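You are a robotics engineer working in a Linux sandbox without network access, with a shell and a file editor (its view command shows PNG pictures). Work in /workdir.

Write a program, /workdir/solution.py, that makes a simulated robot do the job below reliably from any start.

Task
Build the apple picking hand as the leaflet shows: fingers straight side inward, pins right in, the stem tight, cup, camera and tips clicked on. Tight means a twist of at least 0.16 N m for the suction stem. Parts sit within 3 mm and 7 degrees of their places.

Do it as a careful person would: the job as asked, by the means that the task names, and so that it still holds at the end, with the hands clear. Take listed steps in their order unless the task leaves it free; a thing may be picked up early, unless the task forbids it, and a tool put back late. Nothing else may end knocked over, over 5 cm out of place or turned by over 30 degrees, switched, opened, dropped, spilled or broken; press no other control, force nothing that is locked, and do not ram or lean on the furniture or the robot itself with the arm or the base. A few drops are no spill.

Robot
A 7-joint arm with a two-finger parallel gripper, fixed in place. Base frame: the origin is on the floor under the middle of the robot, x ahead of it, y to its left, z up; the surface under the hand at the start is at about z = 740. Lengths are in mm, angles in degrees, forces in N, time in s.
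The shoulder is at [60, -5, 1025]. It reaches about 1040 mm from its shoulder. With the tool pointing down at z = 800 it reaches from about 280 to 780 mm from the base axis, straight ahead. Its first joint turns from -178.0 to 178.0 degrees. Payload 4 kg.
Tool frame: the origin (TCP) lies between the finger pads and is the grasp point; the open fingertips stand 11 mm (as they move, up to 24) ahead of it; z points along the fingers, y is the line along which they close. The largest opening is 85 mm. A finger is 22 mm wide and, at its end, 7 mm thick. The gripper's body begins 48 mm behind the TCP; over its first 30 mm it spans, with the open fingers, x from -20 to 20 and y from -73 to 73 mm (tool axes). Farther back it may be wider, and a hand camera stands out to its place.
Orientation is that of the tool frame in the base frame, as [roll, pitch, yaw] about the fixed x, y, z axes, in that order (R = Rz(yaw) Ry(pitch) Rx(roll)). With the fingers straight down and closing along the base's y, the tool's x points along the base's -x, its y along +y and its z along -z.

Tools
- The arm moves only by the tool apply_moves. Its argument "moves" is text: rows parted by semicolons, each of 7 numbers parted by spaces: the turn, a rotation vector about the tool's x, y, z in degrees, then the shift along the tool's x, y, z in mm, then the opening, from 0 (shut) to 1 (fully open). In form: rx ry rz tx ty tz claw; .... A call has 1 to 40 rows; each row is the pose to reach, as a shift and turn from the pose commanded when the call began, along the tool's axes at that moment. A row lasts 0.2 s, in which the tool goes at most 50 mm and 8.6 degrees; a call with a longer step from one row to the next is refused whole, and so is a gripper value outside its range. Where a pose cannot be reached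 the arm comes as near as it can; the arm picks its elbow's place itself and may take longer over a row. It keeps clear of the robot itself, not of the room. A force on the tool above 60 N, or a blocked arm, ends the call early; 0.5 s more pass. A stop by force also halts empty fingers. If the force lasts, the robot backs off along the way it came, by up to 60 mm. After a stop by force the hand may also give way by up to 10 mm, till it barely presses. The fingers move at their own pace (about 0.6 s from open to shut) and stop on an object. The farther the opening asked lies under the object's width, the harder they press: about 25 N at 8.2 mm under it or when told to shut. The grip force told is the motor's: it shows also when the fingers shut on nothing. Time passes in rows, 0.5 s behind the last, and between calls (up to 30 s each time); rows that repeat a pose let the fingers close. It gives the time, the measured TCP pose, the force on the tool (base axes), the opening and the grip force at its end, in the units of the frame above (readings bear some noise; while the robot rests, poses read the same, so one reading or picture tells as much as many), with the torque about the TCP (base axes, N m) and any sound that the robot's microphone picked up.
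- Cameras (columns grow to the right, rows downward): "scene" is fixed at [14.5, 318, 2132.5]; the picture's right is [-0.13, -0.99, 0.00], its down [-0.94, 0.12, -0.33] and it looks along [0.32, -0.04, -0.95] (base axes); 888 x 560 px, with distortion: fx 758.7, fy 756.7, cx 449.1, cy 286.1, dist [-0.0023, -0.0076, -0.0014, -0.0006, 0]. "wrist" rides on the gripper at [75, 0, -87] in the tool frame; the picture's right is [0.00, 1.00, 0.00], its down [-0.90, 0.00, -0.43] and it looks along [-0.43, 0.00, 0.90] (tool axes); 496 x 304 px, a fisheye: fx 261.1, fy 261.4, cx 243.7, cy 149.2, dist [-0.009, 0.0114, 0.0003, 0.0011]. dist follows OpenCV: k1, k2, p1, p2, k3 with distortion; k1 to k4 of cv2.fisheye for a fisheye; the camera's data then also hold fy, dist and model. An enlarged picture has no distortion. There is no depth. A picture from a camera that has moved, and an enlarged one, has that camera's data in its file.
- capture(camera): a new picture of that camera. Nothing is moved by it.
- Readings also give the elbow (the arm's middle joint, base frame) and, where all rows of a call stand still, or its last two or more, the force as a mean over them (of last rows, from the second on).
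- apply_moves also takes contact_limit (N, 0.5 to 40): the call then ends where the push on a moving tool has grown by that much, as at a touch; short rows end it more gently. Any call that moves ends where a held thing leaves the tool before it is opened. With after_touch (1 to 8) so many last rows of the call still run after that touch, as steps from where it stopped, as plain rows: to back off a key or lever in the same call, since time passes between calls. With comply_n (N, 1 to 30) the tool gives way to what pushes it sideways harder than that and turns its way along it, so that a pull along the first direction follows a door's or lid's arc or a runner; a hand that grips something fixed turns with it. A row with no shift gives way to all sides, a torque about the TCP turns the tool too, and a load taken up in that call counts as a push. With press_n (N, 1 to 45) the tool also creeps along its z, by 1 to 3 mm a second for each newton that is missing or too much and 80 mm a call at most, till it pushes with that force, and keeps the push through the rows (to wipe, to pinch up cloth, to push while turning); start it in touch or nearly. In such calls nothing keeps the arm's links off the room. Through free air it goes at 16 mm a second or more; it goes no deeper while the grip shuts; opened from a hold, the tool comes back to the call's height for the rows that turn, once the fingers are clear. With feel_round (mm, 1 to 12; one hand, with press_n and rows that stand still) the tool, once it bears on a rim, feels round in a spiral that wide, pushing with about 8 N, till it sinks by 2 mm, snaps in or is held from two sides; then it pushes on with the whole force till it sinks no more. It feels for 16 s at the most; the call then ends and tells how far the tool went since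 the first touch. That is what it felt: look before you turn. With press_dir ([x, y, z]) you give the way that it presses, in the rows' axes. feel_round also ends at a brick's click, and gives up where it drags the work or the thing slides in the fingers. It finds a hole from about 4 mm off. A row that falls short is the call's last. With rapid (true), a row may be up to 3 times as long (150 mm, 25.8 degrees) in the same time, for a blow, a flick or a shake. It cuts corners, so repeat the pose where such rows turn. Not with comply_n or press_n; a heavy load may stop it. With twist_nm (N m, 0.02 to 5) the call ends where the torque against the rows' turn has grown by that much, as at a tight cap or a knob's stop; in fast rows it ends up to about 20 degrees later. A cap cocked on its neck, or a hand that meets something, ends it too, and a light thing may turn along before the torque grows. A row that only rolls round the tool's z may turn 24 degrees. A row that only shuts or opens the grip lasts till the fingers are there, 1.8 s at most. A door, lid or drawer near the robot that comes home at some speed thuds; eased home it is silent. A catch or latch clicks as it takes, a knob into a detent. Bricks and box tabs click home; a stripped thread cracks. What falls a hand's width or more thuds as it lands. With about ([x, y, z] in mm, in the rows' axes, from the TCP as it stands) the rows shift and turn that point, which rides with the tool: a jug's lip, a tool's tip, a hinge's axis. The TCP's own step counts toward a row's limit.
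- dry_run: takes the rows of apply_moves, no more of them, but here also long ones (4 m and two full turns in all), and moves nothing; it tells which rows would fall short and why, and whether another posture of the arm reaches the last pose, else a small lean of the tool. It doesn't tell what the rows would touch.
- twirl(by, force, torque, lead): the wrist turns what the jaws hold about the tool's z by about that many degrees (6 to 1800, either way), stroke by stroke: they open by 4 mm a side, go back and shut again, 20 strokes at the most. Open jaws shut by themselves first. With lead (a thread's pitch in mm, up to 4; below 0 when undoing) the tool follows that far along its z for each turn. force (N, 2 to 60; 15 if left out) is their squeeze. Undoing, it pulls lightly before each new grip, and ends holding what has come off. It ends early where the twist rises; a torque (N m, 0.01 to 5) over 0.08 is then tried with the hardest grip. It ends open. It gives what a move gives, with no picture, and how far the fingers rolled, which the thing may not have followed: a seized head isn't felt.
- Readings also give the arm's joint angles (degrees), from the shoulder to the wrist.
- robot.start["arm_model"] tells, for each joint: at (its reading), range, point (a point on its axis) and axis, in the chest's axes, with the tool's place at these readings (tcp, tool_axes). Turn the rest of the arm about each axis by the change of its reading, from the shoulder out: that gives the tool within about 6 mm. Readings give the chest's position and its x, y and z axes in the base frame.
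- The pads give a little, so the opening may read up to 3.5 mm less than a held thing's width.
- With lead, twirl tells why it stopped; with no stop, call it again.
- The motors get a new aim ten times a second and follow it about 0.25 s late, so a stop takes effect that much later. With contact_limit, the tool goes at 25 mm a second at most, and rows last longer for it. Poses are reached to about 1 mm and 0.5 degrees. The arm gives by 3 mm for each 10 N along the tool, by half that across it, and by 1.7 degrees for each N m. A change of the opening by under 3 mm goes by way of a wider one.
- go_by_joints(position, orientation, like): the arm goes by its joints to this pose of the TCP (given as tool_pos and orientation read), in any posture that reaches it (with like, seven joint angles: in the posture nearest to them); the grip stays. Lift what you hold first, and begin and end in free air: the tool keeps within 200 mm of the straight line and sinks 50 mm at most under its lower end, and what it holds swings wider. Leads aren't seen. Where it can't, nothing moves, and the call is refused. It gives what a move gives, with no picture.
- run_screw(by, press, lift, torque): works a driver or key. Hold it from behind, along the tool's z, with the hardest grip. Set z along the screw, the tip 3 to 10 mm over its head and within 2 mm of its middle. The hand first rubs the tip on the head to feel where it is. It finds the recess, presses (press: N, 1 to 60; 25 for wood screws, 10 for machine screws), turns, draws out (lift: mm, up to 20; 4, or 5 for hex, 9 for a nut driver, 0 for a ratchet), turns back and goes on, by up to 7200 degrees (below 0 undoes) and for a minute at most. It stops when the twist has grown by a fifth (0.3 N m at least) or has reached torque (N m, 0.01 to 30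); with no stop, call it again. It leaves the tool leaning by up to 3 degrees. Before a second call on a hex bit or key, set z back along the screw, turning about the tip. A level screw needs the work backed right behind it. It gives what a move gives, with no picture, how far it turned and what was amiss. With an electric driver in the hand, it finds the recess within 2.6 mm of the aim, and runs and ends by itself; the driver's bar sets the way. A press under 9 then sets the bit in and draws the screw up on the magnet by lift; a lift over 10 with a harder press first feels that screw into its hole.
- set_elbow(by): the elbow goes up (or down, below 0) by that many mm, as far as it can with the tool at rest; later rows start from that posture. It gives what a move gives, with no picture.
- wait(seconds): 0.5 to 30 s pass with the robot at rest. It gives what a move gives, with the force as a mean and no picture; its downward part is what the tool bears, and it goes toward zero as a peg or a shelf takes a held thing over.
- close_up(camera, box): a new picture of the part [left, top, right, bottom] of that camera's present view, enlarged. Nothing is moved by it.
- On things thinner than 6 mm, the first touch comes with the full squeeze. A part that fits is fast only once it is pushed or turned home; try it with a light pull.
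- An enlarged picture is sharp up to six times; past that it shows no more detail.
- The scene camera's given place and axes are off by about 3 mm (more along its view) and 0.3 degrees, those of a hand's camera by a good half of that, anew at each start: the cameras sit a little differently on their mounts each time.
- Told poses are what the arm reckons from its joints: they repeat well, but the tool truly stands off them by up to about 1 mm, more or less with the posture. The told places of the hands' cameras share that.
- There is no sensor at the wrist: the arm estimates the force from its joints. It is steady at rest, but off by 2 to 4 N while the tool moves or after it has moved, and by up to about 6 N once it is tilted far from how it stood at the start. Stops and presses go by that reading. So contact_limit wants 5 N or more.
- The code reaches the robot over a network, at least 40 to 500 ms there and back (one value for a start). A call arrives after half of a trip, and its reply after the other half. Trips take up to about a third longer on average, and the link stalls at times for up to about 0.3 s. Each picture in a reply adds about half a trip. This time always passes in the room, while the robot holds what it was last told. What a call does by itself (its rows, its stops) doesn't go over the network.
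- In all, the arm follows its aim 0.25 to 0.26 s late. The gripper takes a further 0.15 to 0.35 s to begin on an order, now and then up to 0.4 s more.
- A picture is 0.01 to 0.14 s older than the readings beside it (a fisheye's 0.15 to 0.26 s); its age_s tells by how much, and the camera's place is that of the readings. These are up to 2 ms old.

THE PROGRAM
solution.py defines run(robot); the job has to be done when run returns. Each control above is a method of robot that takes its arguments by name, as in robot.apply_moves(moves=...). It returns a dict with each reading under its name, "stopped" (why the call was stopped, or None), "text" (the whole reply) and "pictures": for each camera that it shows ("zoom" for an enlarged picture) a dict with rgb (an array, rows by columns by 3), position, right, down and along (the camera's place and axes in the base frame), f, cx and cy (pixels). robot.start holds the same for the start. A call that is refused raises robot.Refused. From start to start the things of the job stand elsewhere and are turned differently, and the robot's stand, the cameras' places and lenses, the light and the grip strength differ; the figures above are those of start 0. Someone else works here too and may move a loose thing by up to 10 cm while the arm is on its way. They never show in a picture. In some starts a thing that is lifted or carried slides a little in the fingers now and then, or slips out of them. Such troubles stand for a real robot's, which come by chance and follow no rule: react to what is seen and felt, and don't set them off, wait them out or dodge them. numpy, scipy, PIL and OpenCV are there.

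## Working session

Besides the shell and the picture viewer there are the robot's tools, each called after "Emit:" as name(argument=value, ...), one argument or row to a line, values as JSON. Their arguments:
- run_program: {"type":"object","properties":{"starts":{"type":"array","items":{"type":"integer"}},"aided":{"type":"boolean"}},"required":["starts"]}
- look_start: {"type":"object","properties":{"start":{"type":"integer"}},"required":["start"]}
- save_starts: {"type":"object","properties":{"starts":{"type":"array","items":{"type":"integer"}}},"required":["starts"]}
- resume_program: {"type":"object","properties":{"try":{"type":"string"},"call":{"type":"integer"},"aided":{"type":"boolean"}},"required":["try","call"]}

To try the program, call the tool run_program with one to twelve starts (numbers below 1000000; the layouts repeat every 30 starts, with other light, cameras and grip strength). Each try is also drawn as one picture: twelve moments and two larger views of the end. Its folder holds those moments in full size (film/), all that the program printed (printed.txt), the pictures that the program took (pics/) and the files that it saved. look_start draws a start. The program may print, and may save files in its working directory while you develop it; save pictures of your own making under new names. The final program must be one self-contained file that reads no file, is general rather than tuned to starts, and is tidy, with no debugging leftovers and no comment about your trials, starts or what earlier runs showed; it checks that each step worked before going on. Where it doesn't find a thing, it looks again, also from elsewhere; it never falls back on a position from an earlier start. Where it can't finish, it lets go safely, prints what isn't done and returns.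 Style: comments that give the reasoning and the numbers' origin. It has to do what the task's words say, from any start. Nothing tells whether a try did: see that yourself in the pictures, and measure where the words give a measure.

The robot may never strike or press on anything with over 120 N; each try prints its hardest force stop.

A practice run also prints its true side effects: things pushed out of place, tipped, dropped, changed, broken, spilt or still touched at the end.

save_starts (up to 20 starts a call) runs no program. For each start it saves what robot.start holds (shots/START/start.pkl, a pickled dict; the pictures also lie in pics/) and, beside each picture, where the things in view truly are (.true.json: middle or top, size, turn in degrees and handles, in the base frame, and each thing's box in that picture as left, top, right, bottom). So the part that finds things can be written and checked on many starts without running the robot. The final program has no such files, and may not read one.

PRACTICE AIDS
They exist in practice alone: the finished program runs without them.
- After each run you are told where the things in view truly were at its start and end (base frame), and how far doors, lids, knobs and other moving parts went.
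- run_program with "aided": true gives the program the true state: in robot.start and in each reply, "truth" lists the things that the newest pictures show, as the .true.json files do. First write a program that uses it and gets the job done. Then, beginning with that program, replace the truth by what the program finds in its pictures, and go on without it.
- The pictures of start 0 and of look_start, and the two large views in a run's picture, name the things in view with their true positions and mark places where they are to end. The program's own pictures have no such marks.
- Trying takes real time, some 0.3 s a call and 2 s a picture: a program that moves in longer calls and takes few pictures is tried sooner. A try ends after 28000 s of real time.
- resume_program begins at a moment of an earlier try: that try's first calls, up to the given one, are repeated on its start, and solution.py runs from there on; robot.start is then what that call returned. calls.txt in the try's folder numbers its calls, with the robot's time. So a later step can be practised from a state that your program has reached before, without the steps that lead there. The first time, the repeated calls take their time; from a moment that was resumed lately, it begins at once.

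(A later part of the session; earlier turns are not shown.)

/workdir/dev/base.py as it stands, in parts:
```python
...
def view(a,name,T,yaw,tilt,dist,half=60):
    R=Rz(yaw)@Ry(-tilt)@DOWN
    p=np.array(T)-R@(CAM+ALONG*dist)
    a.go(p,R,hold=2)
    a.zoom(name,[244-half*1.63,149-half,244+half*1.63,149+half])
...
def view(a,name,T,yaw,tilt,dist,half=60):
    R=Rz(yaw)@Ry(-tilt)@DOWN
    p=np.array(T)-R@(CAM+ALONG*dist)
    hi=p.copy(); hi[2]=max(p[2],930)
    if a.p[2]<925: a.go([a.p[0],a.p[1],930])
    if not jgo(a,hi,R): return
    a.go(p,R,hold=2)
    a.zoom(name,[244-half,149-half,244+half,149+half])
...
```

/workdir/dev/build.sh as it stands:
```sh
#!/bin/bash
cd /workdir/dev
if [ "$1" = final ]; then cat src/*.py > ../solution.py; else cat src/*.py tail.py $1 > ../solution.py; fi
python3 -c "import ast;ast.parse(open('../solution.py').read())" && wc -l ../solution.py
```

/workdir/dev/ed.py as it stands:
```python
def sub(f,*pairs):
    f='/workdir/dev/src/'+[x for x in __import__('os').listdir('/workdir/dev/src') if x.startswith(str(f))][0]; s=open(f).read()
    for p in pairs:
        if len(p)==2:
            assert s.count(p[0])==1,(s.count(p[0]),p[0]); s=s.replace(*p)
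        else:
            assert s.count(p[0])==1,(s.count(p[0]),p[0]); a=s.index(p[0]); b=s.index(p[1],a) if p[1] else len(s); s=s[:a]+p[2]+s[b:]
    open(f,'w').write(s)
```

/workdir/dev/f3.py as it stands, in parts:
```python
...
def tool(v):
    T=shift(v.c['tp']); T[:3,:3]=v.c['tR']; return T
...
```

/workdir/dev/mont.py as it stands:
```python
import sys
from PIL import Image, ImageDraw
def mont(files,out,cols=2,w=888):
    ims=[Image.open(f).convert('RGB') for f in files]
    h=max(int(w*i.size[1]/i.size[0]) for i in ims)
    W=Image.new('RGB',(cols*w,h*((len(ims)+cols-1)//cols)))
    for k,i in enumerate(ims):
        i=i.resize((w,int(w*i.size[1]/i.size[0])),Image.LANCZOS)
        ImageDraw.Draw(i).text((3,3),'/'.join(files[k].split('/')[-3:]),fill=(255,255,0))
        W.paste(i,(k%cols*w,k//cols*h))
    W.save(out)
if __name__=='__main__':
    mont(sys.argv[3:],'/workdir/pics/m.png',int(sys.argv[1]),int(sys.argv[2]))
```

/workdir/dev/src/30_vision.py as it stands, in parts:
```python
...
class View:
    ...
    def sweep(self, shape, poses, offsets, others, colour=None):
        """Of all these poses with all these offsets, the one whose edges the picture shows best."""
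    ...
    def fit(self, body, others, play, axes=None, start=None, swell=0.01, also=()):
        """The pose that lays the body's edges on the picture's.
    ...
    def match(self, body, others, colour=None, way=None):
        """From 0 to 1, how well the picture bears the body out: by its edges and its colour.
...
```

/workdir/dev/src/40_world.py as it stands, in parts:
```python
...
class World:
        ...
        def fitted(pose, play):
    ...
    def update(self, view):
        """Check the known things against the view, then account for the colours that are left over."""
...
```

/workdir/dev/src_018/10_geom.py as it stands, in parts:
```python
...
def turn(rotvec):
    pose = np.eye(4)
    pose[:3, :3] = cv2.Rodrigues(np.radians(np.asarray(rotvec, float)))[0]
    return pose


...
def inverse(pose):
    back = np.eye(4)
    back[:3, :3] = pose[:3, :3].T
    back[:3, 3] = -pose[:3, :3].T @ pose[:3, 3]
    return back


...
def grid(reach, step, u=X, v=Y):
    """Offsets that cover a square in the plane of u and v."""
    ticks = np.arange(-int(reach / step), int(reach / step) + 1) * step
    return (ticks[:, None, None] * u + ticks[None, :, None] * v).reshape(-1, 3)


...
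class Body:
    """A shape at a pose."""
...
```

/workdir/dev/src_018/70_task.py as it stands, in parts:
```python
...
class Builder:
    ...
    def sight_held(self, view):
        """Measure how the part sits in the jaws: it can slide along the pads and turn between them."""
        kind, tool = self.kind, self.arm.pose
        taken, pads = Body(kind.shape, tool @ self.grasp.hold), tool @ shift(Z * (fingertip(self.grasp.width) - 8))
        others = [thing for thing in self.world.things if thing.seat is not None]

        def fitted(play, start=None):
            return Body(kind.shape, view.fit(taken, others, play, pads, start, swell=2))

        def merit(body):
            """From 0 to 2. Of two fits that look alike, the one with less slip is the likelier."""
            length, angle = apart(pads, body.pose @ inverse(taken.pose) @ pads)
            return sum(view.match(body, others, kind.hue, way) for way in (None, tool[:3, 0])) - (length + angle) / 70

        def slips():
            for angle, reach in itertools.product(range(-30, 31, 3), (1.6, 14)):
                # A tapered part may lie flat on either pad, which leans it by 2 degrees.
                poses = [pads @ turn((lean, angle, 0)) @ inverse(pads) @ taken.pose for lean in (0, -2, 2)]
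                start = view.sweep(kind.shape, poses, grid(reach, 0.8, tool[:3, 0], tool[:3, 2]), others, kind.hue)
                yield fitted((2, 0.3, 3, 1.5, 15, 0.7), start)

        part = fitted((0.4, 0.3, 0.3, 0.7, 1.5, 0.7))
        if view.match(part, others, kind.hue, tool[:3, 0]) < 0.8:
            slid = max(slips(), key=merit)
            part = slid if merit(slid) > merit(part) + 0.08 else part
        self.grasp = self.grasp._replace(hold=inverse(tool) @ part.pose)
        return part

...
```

View /workdir/pics/m.png

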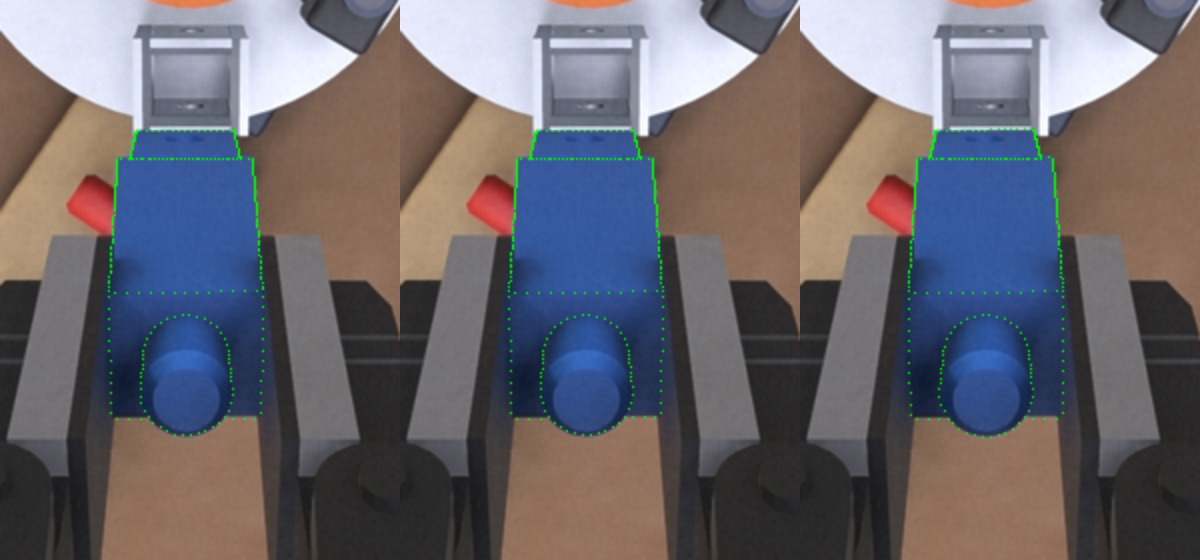

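```bash
cd /workdir/dev; (time python3 th.py 015 016 018) 2>&1 | cut -c1-200 | grep -v CHG; cat > e4.py <<'E'
from ed import sub
sub(70,
("""        def fitted(play, start=None):
""","""        def merit""","""        def fitted(pose, play, start=None):
            return Body(kind.shape, view.fit(Body(kind.shape, pose), others, play, pads, start, swell=2))

"""),
("""                yield fitted((2, 0.3, 3, 1.5, 15, 0.7), start)
""","""                for pose in (taken.pose, start):
                    yield fitted(pose, (2, 0.3, 3, 1.5, 15, 0.7), start)
"""),
("part = fitted((0.4,","part = fitted(taken.pose, (0.4,"))
E
python3 e4.py; ./build.sh
```

```text
air filter 35 [0.0, 0.0, 0.05] [('start2', 20, 0.0), ('start70', 19, 0.0), ('start31', 22, 0.0)]
camera 33 [0.43, 0.48, 0.69] [('start36', 89, 0.43), ('start9', 90, 0.45), ('start31', 98, 0.48)]
finger 200 [0.28, 0.53, 0.86] [('start7', 113, 0.28), ('start7', 140, 0.29), ('start1', 160, 0.3)]
finger tip 93 [0.26, 0.64, 0.91] [('start66', 531, 0.26), ('start62', 605, 0.41), ('start36', 321, 0.55)]
pin 98 [0.23, 0.56, 0.9] [('start68', 885, 0.23), ('start68', 887, 0.25), ('start36', 261, 0.28)]
suction cup 32 [0.54, 0.91, 0.93] [('start60', 437, 0.54), ('start11', 73, 0.9), ('start38', 73, 0.91)]
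suction stem 37 [0.4, 0.62, 0.86] [('start66', 163, 0.4), ('start66', 161, 0.54), ('start60', 387, 0.55)]

real	2m26.514s
user	4m46.241s
sys	0m3.098s
2164 ../solution.py
```

```bash
cd /workdir/dev; (time python3 th.py 015 016 018) 2>&1 | cut -c1-200
```

```text
air filter 35 [0.0, 0.0, 0.05] [('start2', 20, 0.0), ('start70', 19, 0.0), ('start31', 22, 0.0)]
camera 33 [0.43, 0.5, 0.72] [('start36', 89, 0.43), ('start9', 90, 0.45), ('start31', 98, 0.48)]
finger 200 [0.29, 0.64, 0.88] [('start7', 140, 0.29), ('start7', 113, 0.37), ('start38', 153, 0.39)]
finger tip 93 [0.26, 0.64, 0.92] [('start66', 531, 0.26), ('start62', 605, 0.41), ('start36', 321, 0.55)]
pin 98 [0.21, 0.56, 0.9] [('start68', 885, 0.21), ('start68', 887, 0.25), ('start36', 261, 0.28)]
suction cup 32 [0.54, 0.91, 0.93] [('start60', 437, 0.54), ('start11', 73, 0.9), ('start38', 73, 0.91)]
suction stem 37 [0.52, 0.62, 0.86] [('start66', 163, 0.52), ('start66', 161, 0.54), ('start60', 387, 0.55)]
CHG 015_start1 160 finger 0.30->0.62 [-0.1 -0.1 -0. ] -0 [-0.6 -0.1  2.8] 2
CHG 015_start10 147 finger 0.88->0.88 [-5.3 -0.2  1.4] -4 [-5.8 -0.2  2.3] -4
CHG 015_start10 309 pin 0.29->0.31 [-1.3 -0.3 -3.4] -4 [-0.9 -0.6 -0.9] -0
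CHG 015_start10 390 finger tip 0.91->0.85 [ 1.8 -0.3  4. ] -5 [ 0.9 -0.6  6.7] 3
CHG 015_start14 112 finger 0.89->0.89 [-5.9 -1.9 -3.5] -4 [-6.7 -1.9 -2. ] -4
CHG 015_start2 113 finger 0.83->0.94 [-4.7 -0.5  0.5] -3 [-5.8 -0.5  2.7] -3
CHG 015_start2 156 finger 0.79->0.88 [-2.6  0.4  0.3] -2 [-3.2  0.4  1.5] -2
CHG 015_start2 230 pin 1.00->1.00 [-0.9 -0.1 -1.1] 2 [-1.8 -0.1  1. ] -0
CHG 015_start4 161 finger 0.37->0.47 [ 1.2 -0.1  0. ] 1 [ 4.1 -0.1 -0.7] 2
CHG 015_start7 113 finger 0.28->0.37 [-2.2  0.1 -0.2] -1 [-0.7  0.1 -3.5] -2
CHG 015_start9 158 finger 0.66->0.58 [-2.3 -1.1 -0.5] -2 [ 0.7 -1.1 -1.3] -0
CHG 016_start33 121 finger 0.86->0.84 [-5.6  0.6 -1.9] -4 [-6.5  0.6 -0.2] -4
CHG 016_start33 168 finger 0.55->0.69 [-0.4 -0.1  0.2] -0 [ 0.3 -0.1 -1.9] -1
CHG 016_start36 115 finger 0.57->0.57 [-6.4  0.2 -1.6] -4 [-6.8  0.2 -0.7] -4
CHG 016_start38 133 finger 0.47->0.64 [ 5.8 -0.8 -1. ] 4 [-2.4 -1.2 -2. ] -2
CHG 016_start38 264 pin 0.66->0.78 [0.2 0.1 0.1] 0 [ 0.7 -0.2 -1.5] -2
CHG 016_start39 154 finger 0.37->0.74 [-0.1 -0.3  1. ] -1 [-2.8 -0.3  1. ] -2
CHG 016_start40 134 finger 0.86->0.97 [-3.6 -0.2  1.8] -3 [-4.4 -0.2  3.5] -3
CHG 016_start41 318 finger tip 0.80->0.90 [ 1.3 -0.   0.5] 5 [-0.  -0.1  2.5] 3
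CHG 016_start43 155 finger 0.58->0.86 [ 0.4  0.4 -0.6] 0 [ 1.4  0.4 -3. ] -0
CHG 018_start60 679 finger 0.69->0.86 [-6.7 -0.   3.1] -5 [-7.1 -0.   4.1] -4
CHG 018_start60 884 pin 0.42->0.54 [-0.7  0.2 -1.7] -2 [-1.6  0.3 -1.1] -3
CHG 018_start60 886 pin 0.57->0.67 [-0.   0.  -0.1] -0 [-0.6  0.1  1.7] 1
CHG 018_start62 226 finger 0.42->0.83 [-2.9  0.   2.2] -3 [-8.9 -0.7 12.5] -3
CHG 018_start62 228 finger 0.49->0.94 [-0.7  0.2 -0.2] -0 [-5.2 -0.7  9.2] 0
CHG 018_start62 238 finger 0.53->1.00 [0.7 1.  0.2] 0 [-3.   0.4  8.2] 1
CHG 018_start62 248 finger 0.53->0.81 [1.4 0.3 0.3] 1 [-1.4 -0.3  6.8] 2
CHG 018_start62 258 finger 0.46->0.76 [ 1.2 -1.8  0.3] 1 [-1.8 -2.4  7.6] 1
CHG 018_start62 260 finger 0.53->1.00 [-0.8 -0.2  1.8] -1 [-4.8 -0.9 10.6] 0
CHG 018_start62 262 finger 0.52->1.00 [0.  0.2 0. ] 0 [-3.9 -0.6  8.7] 1
CHG 018_start62 272 finger 0.57->1.00 [-1.5 -0.1 -0.3] -1 [-6.1 -0.9  9.4] 0
CHG 018_start62 274 finger 0.51->1.00 [ 0.  -1.3 -0. ] 0 [-4.  -0.8  8.5] 1
CHG 018_start62 279 finger 0.52->0.99 [-1.2 -0.4  0.5] -0 [-5.2 -0.2  8.5] 0
CHG 018_start62 284 finger 0.57->1.00 [-0.7 -0.4 -0.1] -0 [-4.7 -0.   8.2] 0
CHG 018_start62 289 finger 0.56->1.00 [-0.6 -0.2 -0.1] -0 [-4.6  0.3  8.3] 0
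CHG 018_start62 302 finger 0.73->1.00 [8.5 0.6 5.1] 7 [6.7 0.6 9. ] 8
CHG 018_start62 304 finger 0.78->1.00 [-0.7  0.1  1.6] 0 [-2.5  0.1  5.2] 1
CHG 018_start62 316 finger 0.86->1.00 [-1.8 -0.2  0.9] -1 [-2.4 -0.2  2.3] -1
CHG 018_start63 318 finger 0.84->0.99 [-2.1 -0.  -0.5] 10 [-3.7 -0.   3.6] 3
CHG 018_start63 361 finger 0.83->1.00 [-4.7 -0.8 -1.9] -3 [-5.3 -0.8 -0.7] -3
CHG 018_start63 411 pin 0.91->0.95 [-0.4 -0.  -0.9] -0 [-2.4 -0.1  2.5] -1
CHG 018_start63 581 finger tip 0.87->0.93 [-8.1 -0.1  0.6] -28 [-10.3  -0.2   3.9] -28
CHG 018_start68 885 pin 0.23->0.21 [-3.6  0.1 -2.8] 10 [-2.9 -1.1 -3.8] 10
CHG 018_start69 74 suction stem 0.81->0.86 [ 0.1  0.3 10.4] -2 [-0.6  0.1 11.7] -1
CHG 018_start69 206 camera 0.49->0.85 [ 5.1 -0.   4.1] 13 [-0.8 -0.  12.6] 13
CHG 018_start69 208 camera 0.53->0.90 [ 0. -0.  0.] 0 [-5.5 -0.3  7.7] -0
CHG 018_start69 802 finger 0.83->1.00 [-1.7 -0.   0.1] 4 [-2.2 -0.   2.7] -4
CHG 018_start69 902 pin 0.59->0.67 [-0.3 -0.  -0.8] 1 [-3.1 -0.1  3.7] 0

real	3m25.748s
user	6m40.982s
sys	0m3.436s
```

```bash
cd /workdir/dev; python3 mont.py 4 360 /tmp/rq/015_start7_113.png /tmp/rq/015_start7_140.png /tmp/rq/015_start4_161.png /tmp/rq/015_start9_158.png /tmp/rq/016_start38_133.png /tmp/rq/016_start39_154.png /tmp/rq/015_start10_390.png /tmp/rq/015_start2_230.png
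```

```text
(no output)
```

View /workdir/pics/m.png

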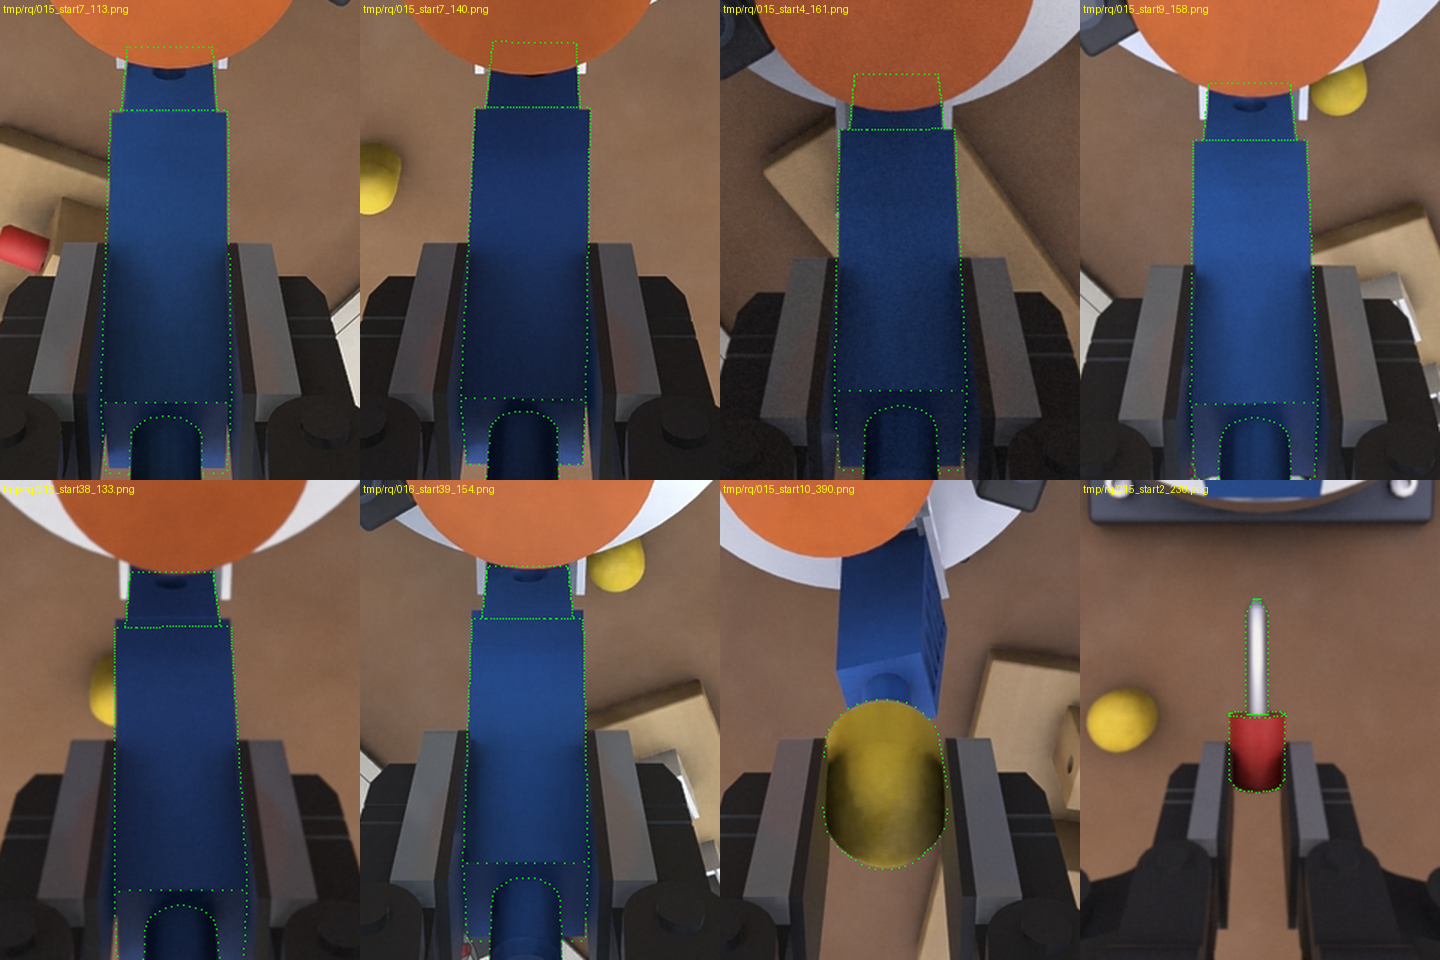

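```bash
cd /workdir/dev; cat > e5.py <<'E'
from ed import sub
sub(70,
("""        def slips():
""","""        self.grasp = self.grasp._replace(hold=inverse(tool)""","""        # A freer fit may wander along the line of sight unnoticed, so it bears a handicap.
        part, play = fitted(taken.pose, (0.4, 0.3, 0.3, 0.7, 1.5, 0.7)), (2, 0.3, 3, 1.5, 15, 0.7)
        if view.match(part, others, kind.hue, tool[:3, 0]) < 0.8:
            handicaps = {part: 0}
            for angle, reach in itertools.product(range(-30, 31, 3), (1.6, 14)):
                # A tapered part may lie flat on either pad, which leans it by 2 degrees.
                poses = [pads @ turn((lean, angle, 0)) @ inverse(pads) @ taken.pose for lean in (0, -2, 2)]
                start = view.sweep(kind.shape, poses, grid(reach, 0.8, tool[:3, 0], tool[:3, 2]), others, kind.hue)
                handicaps.update({fitted(taken.pose, play, start): 0.08, fitted(start, play): 0.28})
            part = max(handicaps, key=lambda body: merit(body) - handicaps[body])
"""))
E
python3 e5.py; ./build.sh; python3 th.py 015 016 018 | cut -c1-160
```

```text
2162 ../solution.py
air filter 35 [0.0, 0.0, 0.05] [('start2', 20, 0.0), ('start70', 19, 0.0), ('start31', 22, 0.0)]
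camera 33 [0.43, 0.48, 0.69] [('start36', 89, 0.43), ('start9', 90, 0.45), ('start31', 98, 0.48)]
finger 200 [0.28, 0.58, 0.86] [('start7', 113, 0.28), ('start7', 140, 0.29), ('start1', 160, 0.3)]
finger tip 93 [0.26, 0.64, 0.91] [('start66', 531, 0.26), ('start62', 605, 0.41), ('start36', 321, 0.55)]
pin 98 [0.23, 0.56, 0.9] [('start68', 885, 0.23), ('start68', 887, 0.25), ('start36', 261, 0.28)]
suction cup 32 [0.54, 0.91, 0.93] [('start60', 437, 0.54), ('start11', 73, 0.9), ('start38', 73, 0.91)]
suction stem 37 [0.4, 0.62, 0.86] [('start66', 163, 0.4), ('start66', 161, 0.54), ('start60', 387, 0.55)]
CHG 015_start1 160 finger 0.62->0.30 [-0.6 -0.1  2.8] 2 [-0.1 -0.1 -0. ] -0
CHG 015_start10 147 finger 0.88->0.88 [-5.8 -0.2  2.3] -4 [-5.3 -0.2  1.4] -4
CHG 015_start10 390 finger tip 0.85->0.91 [ 0.9 -0.6  6.7] 3 [ 1.8 -0.3  4. ] -5
CHG 015_start14 112 finger 0.89->0.89 [-6.7 -1.9 -2. ] -4 [-5.9 -1.9 -3.5] -4
CHG 015_start2 113 finger 0.94->0.83 [-5.8 -0.5  2.7] -3 [-4.7 -0.5  0.5] -3
CHG 015_start2 156 finger 0.88->0.79 [-3.2  0.4  1.5] -2 [-2.6  0.4  0.3] -2
CHG 015_start2 230 pin 1.00->1.00 [-1.8 -0.1  1. ] -0 [-0.9 -0.1 -1.1] 2
CHG 015_start4 161 finger 0.47->0.37 [ 4.1 -0.1 -0.7] 2 [ 1.2 -0.1  0. ] 1
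CHG 015_start7 113 finger 0.37->0.28 [-0.7  0.1 -3.5] -2 [-2.2  0.1 -0.2] -1
CHG 015_start9 158 finger 0.58->0.66 [ 0.7 -1.1 -1.3] -0 [-2.3 -1.1 -0.5] -2
CHG 016_start33 121 finger 0.84->0.86 [-6.5  0.6 -0.2] -4 [-5.6  0.6 -1.9] -4
CHG 016_start33 168 finger 0.69->0.55 [ 0.3 -0.1 -1.9] -1 [-0.4 -0.1  0.2] -0
CHG 016_start36 115 finger 0.57->0.57 [-6.8  0.2 -0.7] -4 [-6.4  0.2 -1.6] -4
CHG 016_start38 133 finger 0.64->0.47 [-2.4 -1.2 -2. ] -2 [ 5.8 -0.8 -1. ] 4
CHG 016_start38 264 pin 0.78->0.66 [ 0.7 -0.2 -1.5] -2 [0.2 0.1 0.1] 0
CHG 016_start39 154 finger 0.74->0.37 [-2.8 -0.3  1. ] -2 [-0.1 -0.3  1. ] -1
CHG 016_start40 134 finger 0.97->0.86 [-4.4 -0.2  3.5] -3 [-3.6 -0.2  1.8] -3
CHG 016_start41 318 finger tip 0.90->0.80 [-0.  -0.1  2.5] 3 [ 1.3 -0.   0.5] 5
CHG 016_start43 155 finger 0.86->0.58 [ 1.4  0.4 -3. ] -0 [ 0.4  0.4 -0.6] 0
CHG 018_start60 679 finger 0.86->0.69 [-7.1 -0.   4.1] -4 [-6.7 -0.   3.1] -5
CHG 018_start60 884 pin 0.54->0.42 [-1.6  0.3 -1.1] -3 [-0.7  0.2 -1.7] -2
CHG 018_start60 886 pin 0.67->0.57 [-0.6  0.1  1.7] 1 [-0.   0.  -0.1] -0
CHG 018_start62 304 finger 1.00->0.78 [-2.5  0.1  5.2] 1 [-0.7  0.1  1.6] 0
CHG 018_start62 316 finger 1.00->0.86 [-2.4 -0.2  2.3] -1 [-1.8 -0.2  0.9] -1
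CHG 018_start63 318 finger 0.99->0.84 [-3.7 -0.   3.6] 3 [-2.1 -0.  -0.5] 10
CHG 018_start63 361 finger 1.00->0.83 [-5.3 -0.8 -0.7] -3 [-4.7 -0.8 -1.9] -3
CHG 018_start63 411 pin 0.95->0.91 [-2.4 -0.1  2.5] -1 [-0.4 -0.  -0.9] -0
CHG 018_start63 581 finger tip 0.93->0.87 [-10.3  -0.2   3.9] -28 [-8.1 -0.1  0.6] -28
CHG 018_start68 885 pin 0.21->0.23 [-2.9 -1.1 -3.8] 10 [-3.6  0.1 -2.8] 10
CHG 018_start69 74 suction stem 0.86->0.81 [-0.6  0.1 11.7] -1 [ 0.1  0.3 10.4] -2
CHG 018_start69 206 camera 0.85->0.49 [-0.8 -0.  12.6] 13 [ 5.1 -0.   4.1] 13
CHG 018_start69 208 camera 0.90->0.53 [-5.5 -0.3  7.7] -0 [ 0. -0.  0.] 0
CHG 018_start69 802 finger 1.00->0.83 [-2.2 -0.   2.7] -4 [-1.7 -0.   0.1] 4
CHG 018_start69 902 pin 0.67->0.59 [-3.1 -0.1  3.7] 0 [-0.3 -0.  -0.8] 1
```

```bash
cd /workdir/dev; cat > e6.py <<'E'
from ed import sub
sub(70,
("""                handicaps.update({fitted(taken.pose, play, start): 0.08, fitted(start, play): 0.28})
""","""                handicaps[fitted(taken.pose, play, start)] = 0.08
                handicaps[fitted(start, play)] = 0.1 if self.wary else 0.28
"""))
E
python3 e6.py; ./build.sh
```

```text
2163 ../solution.py
```

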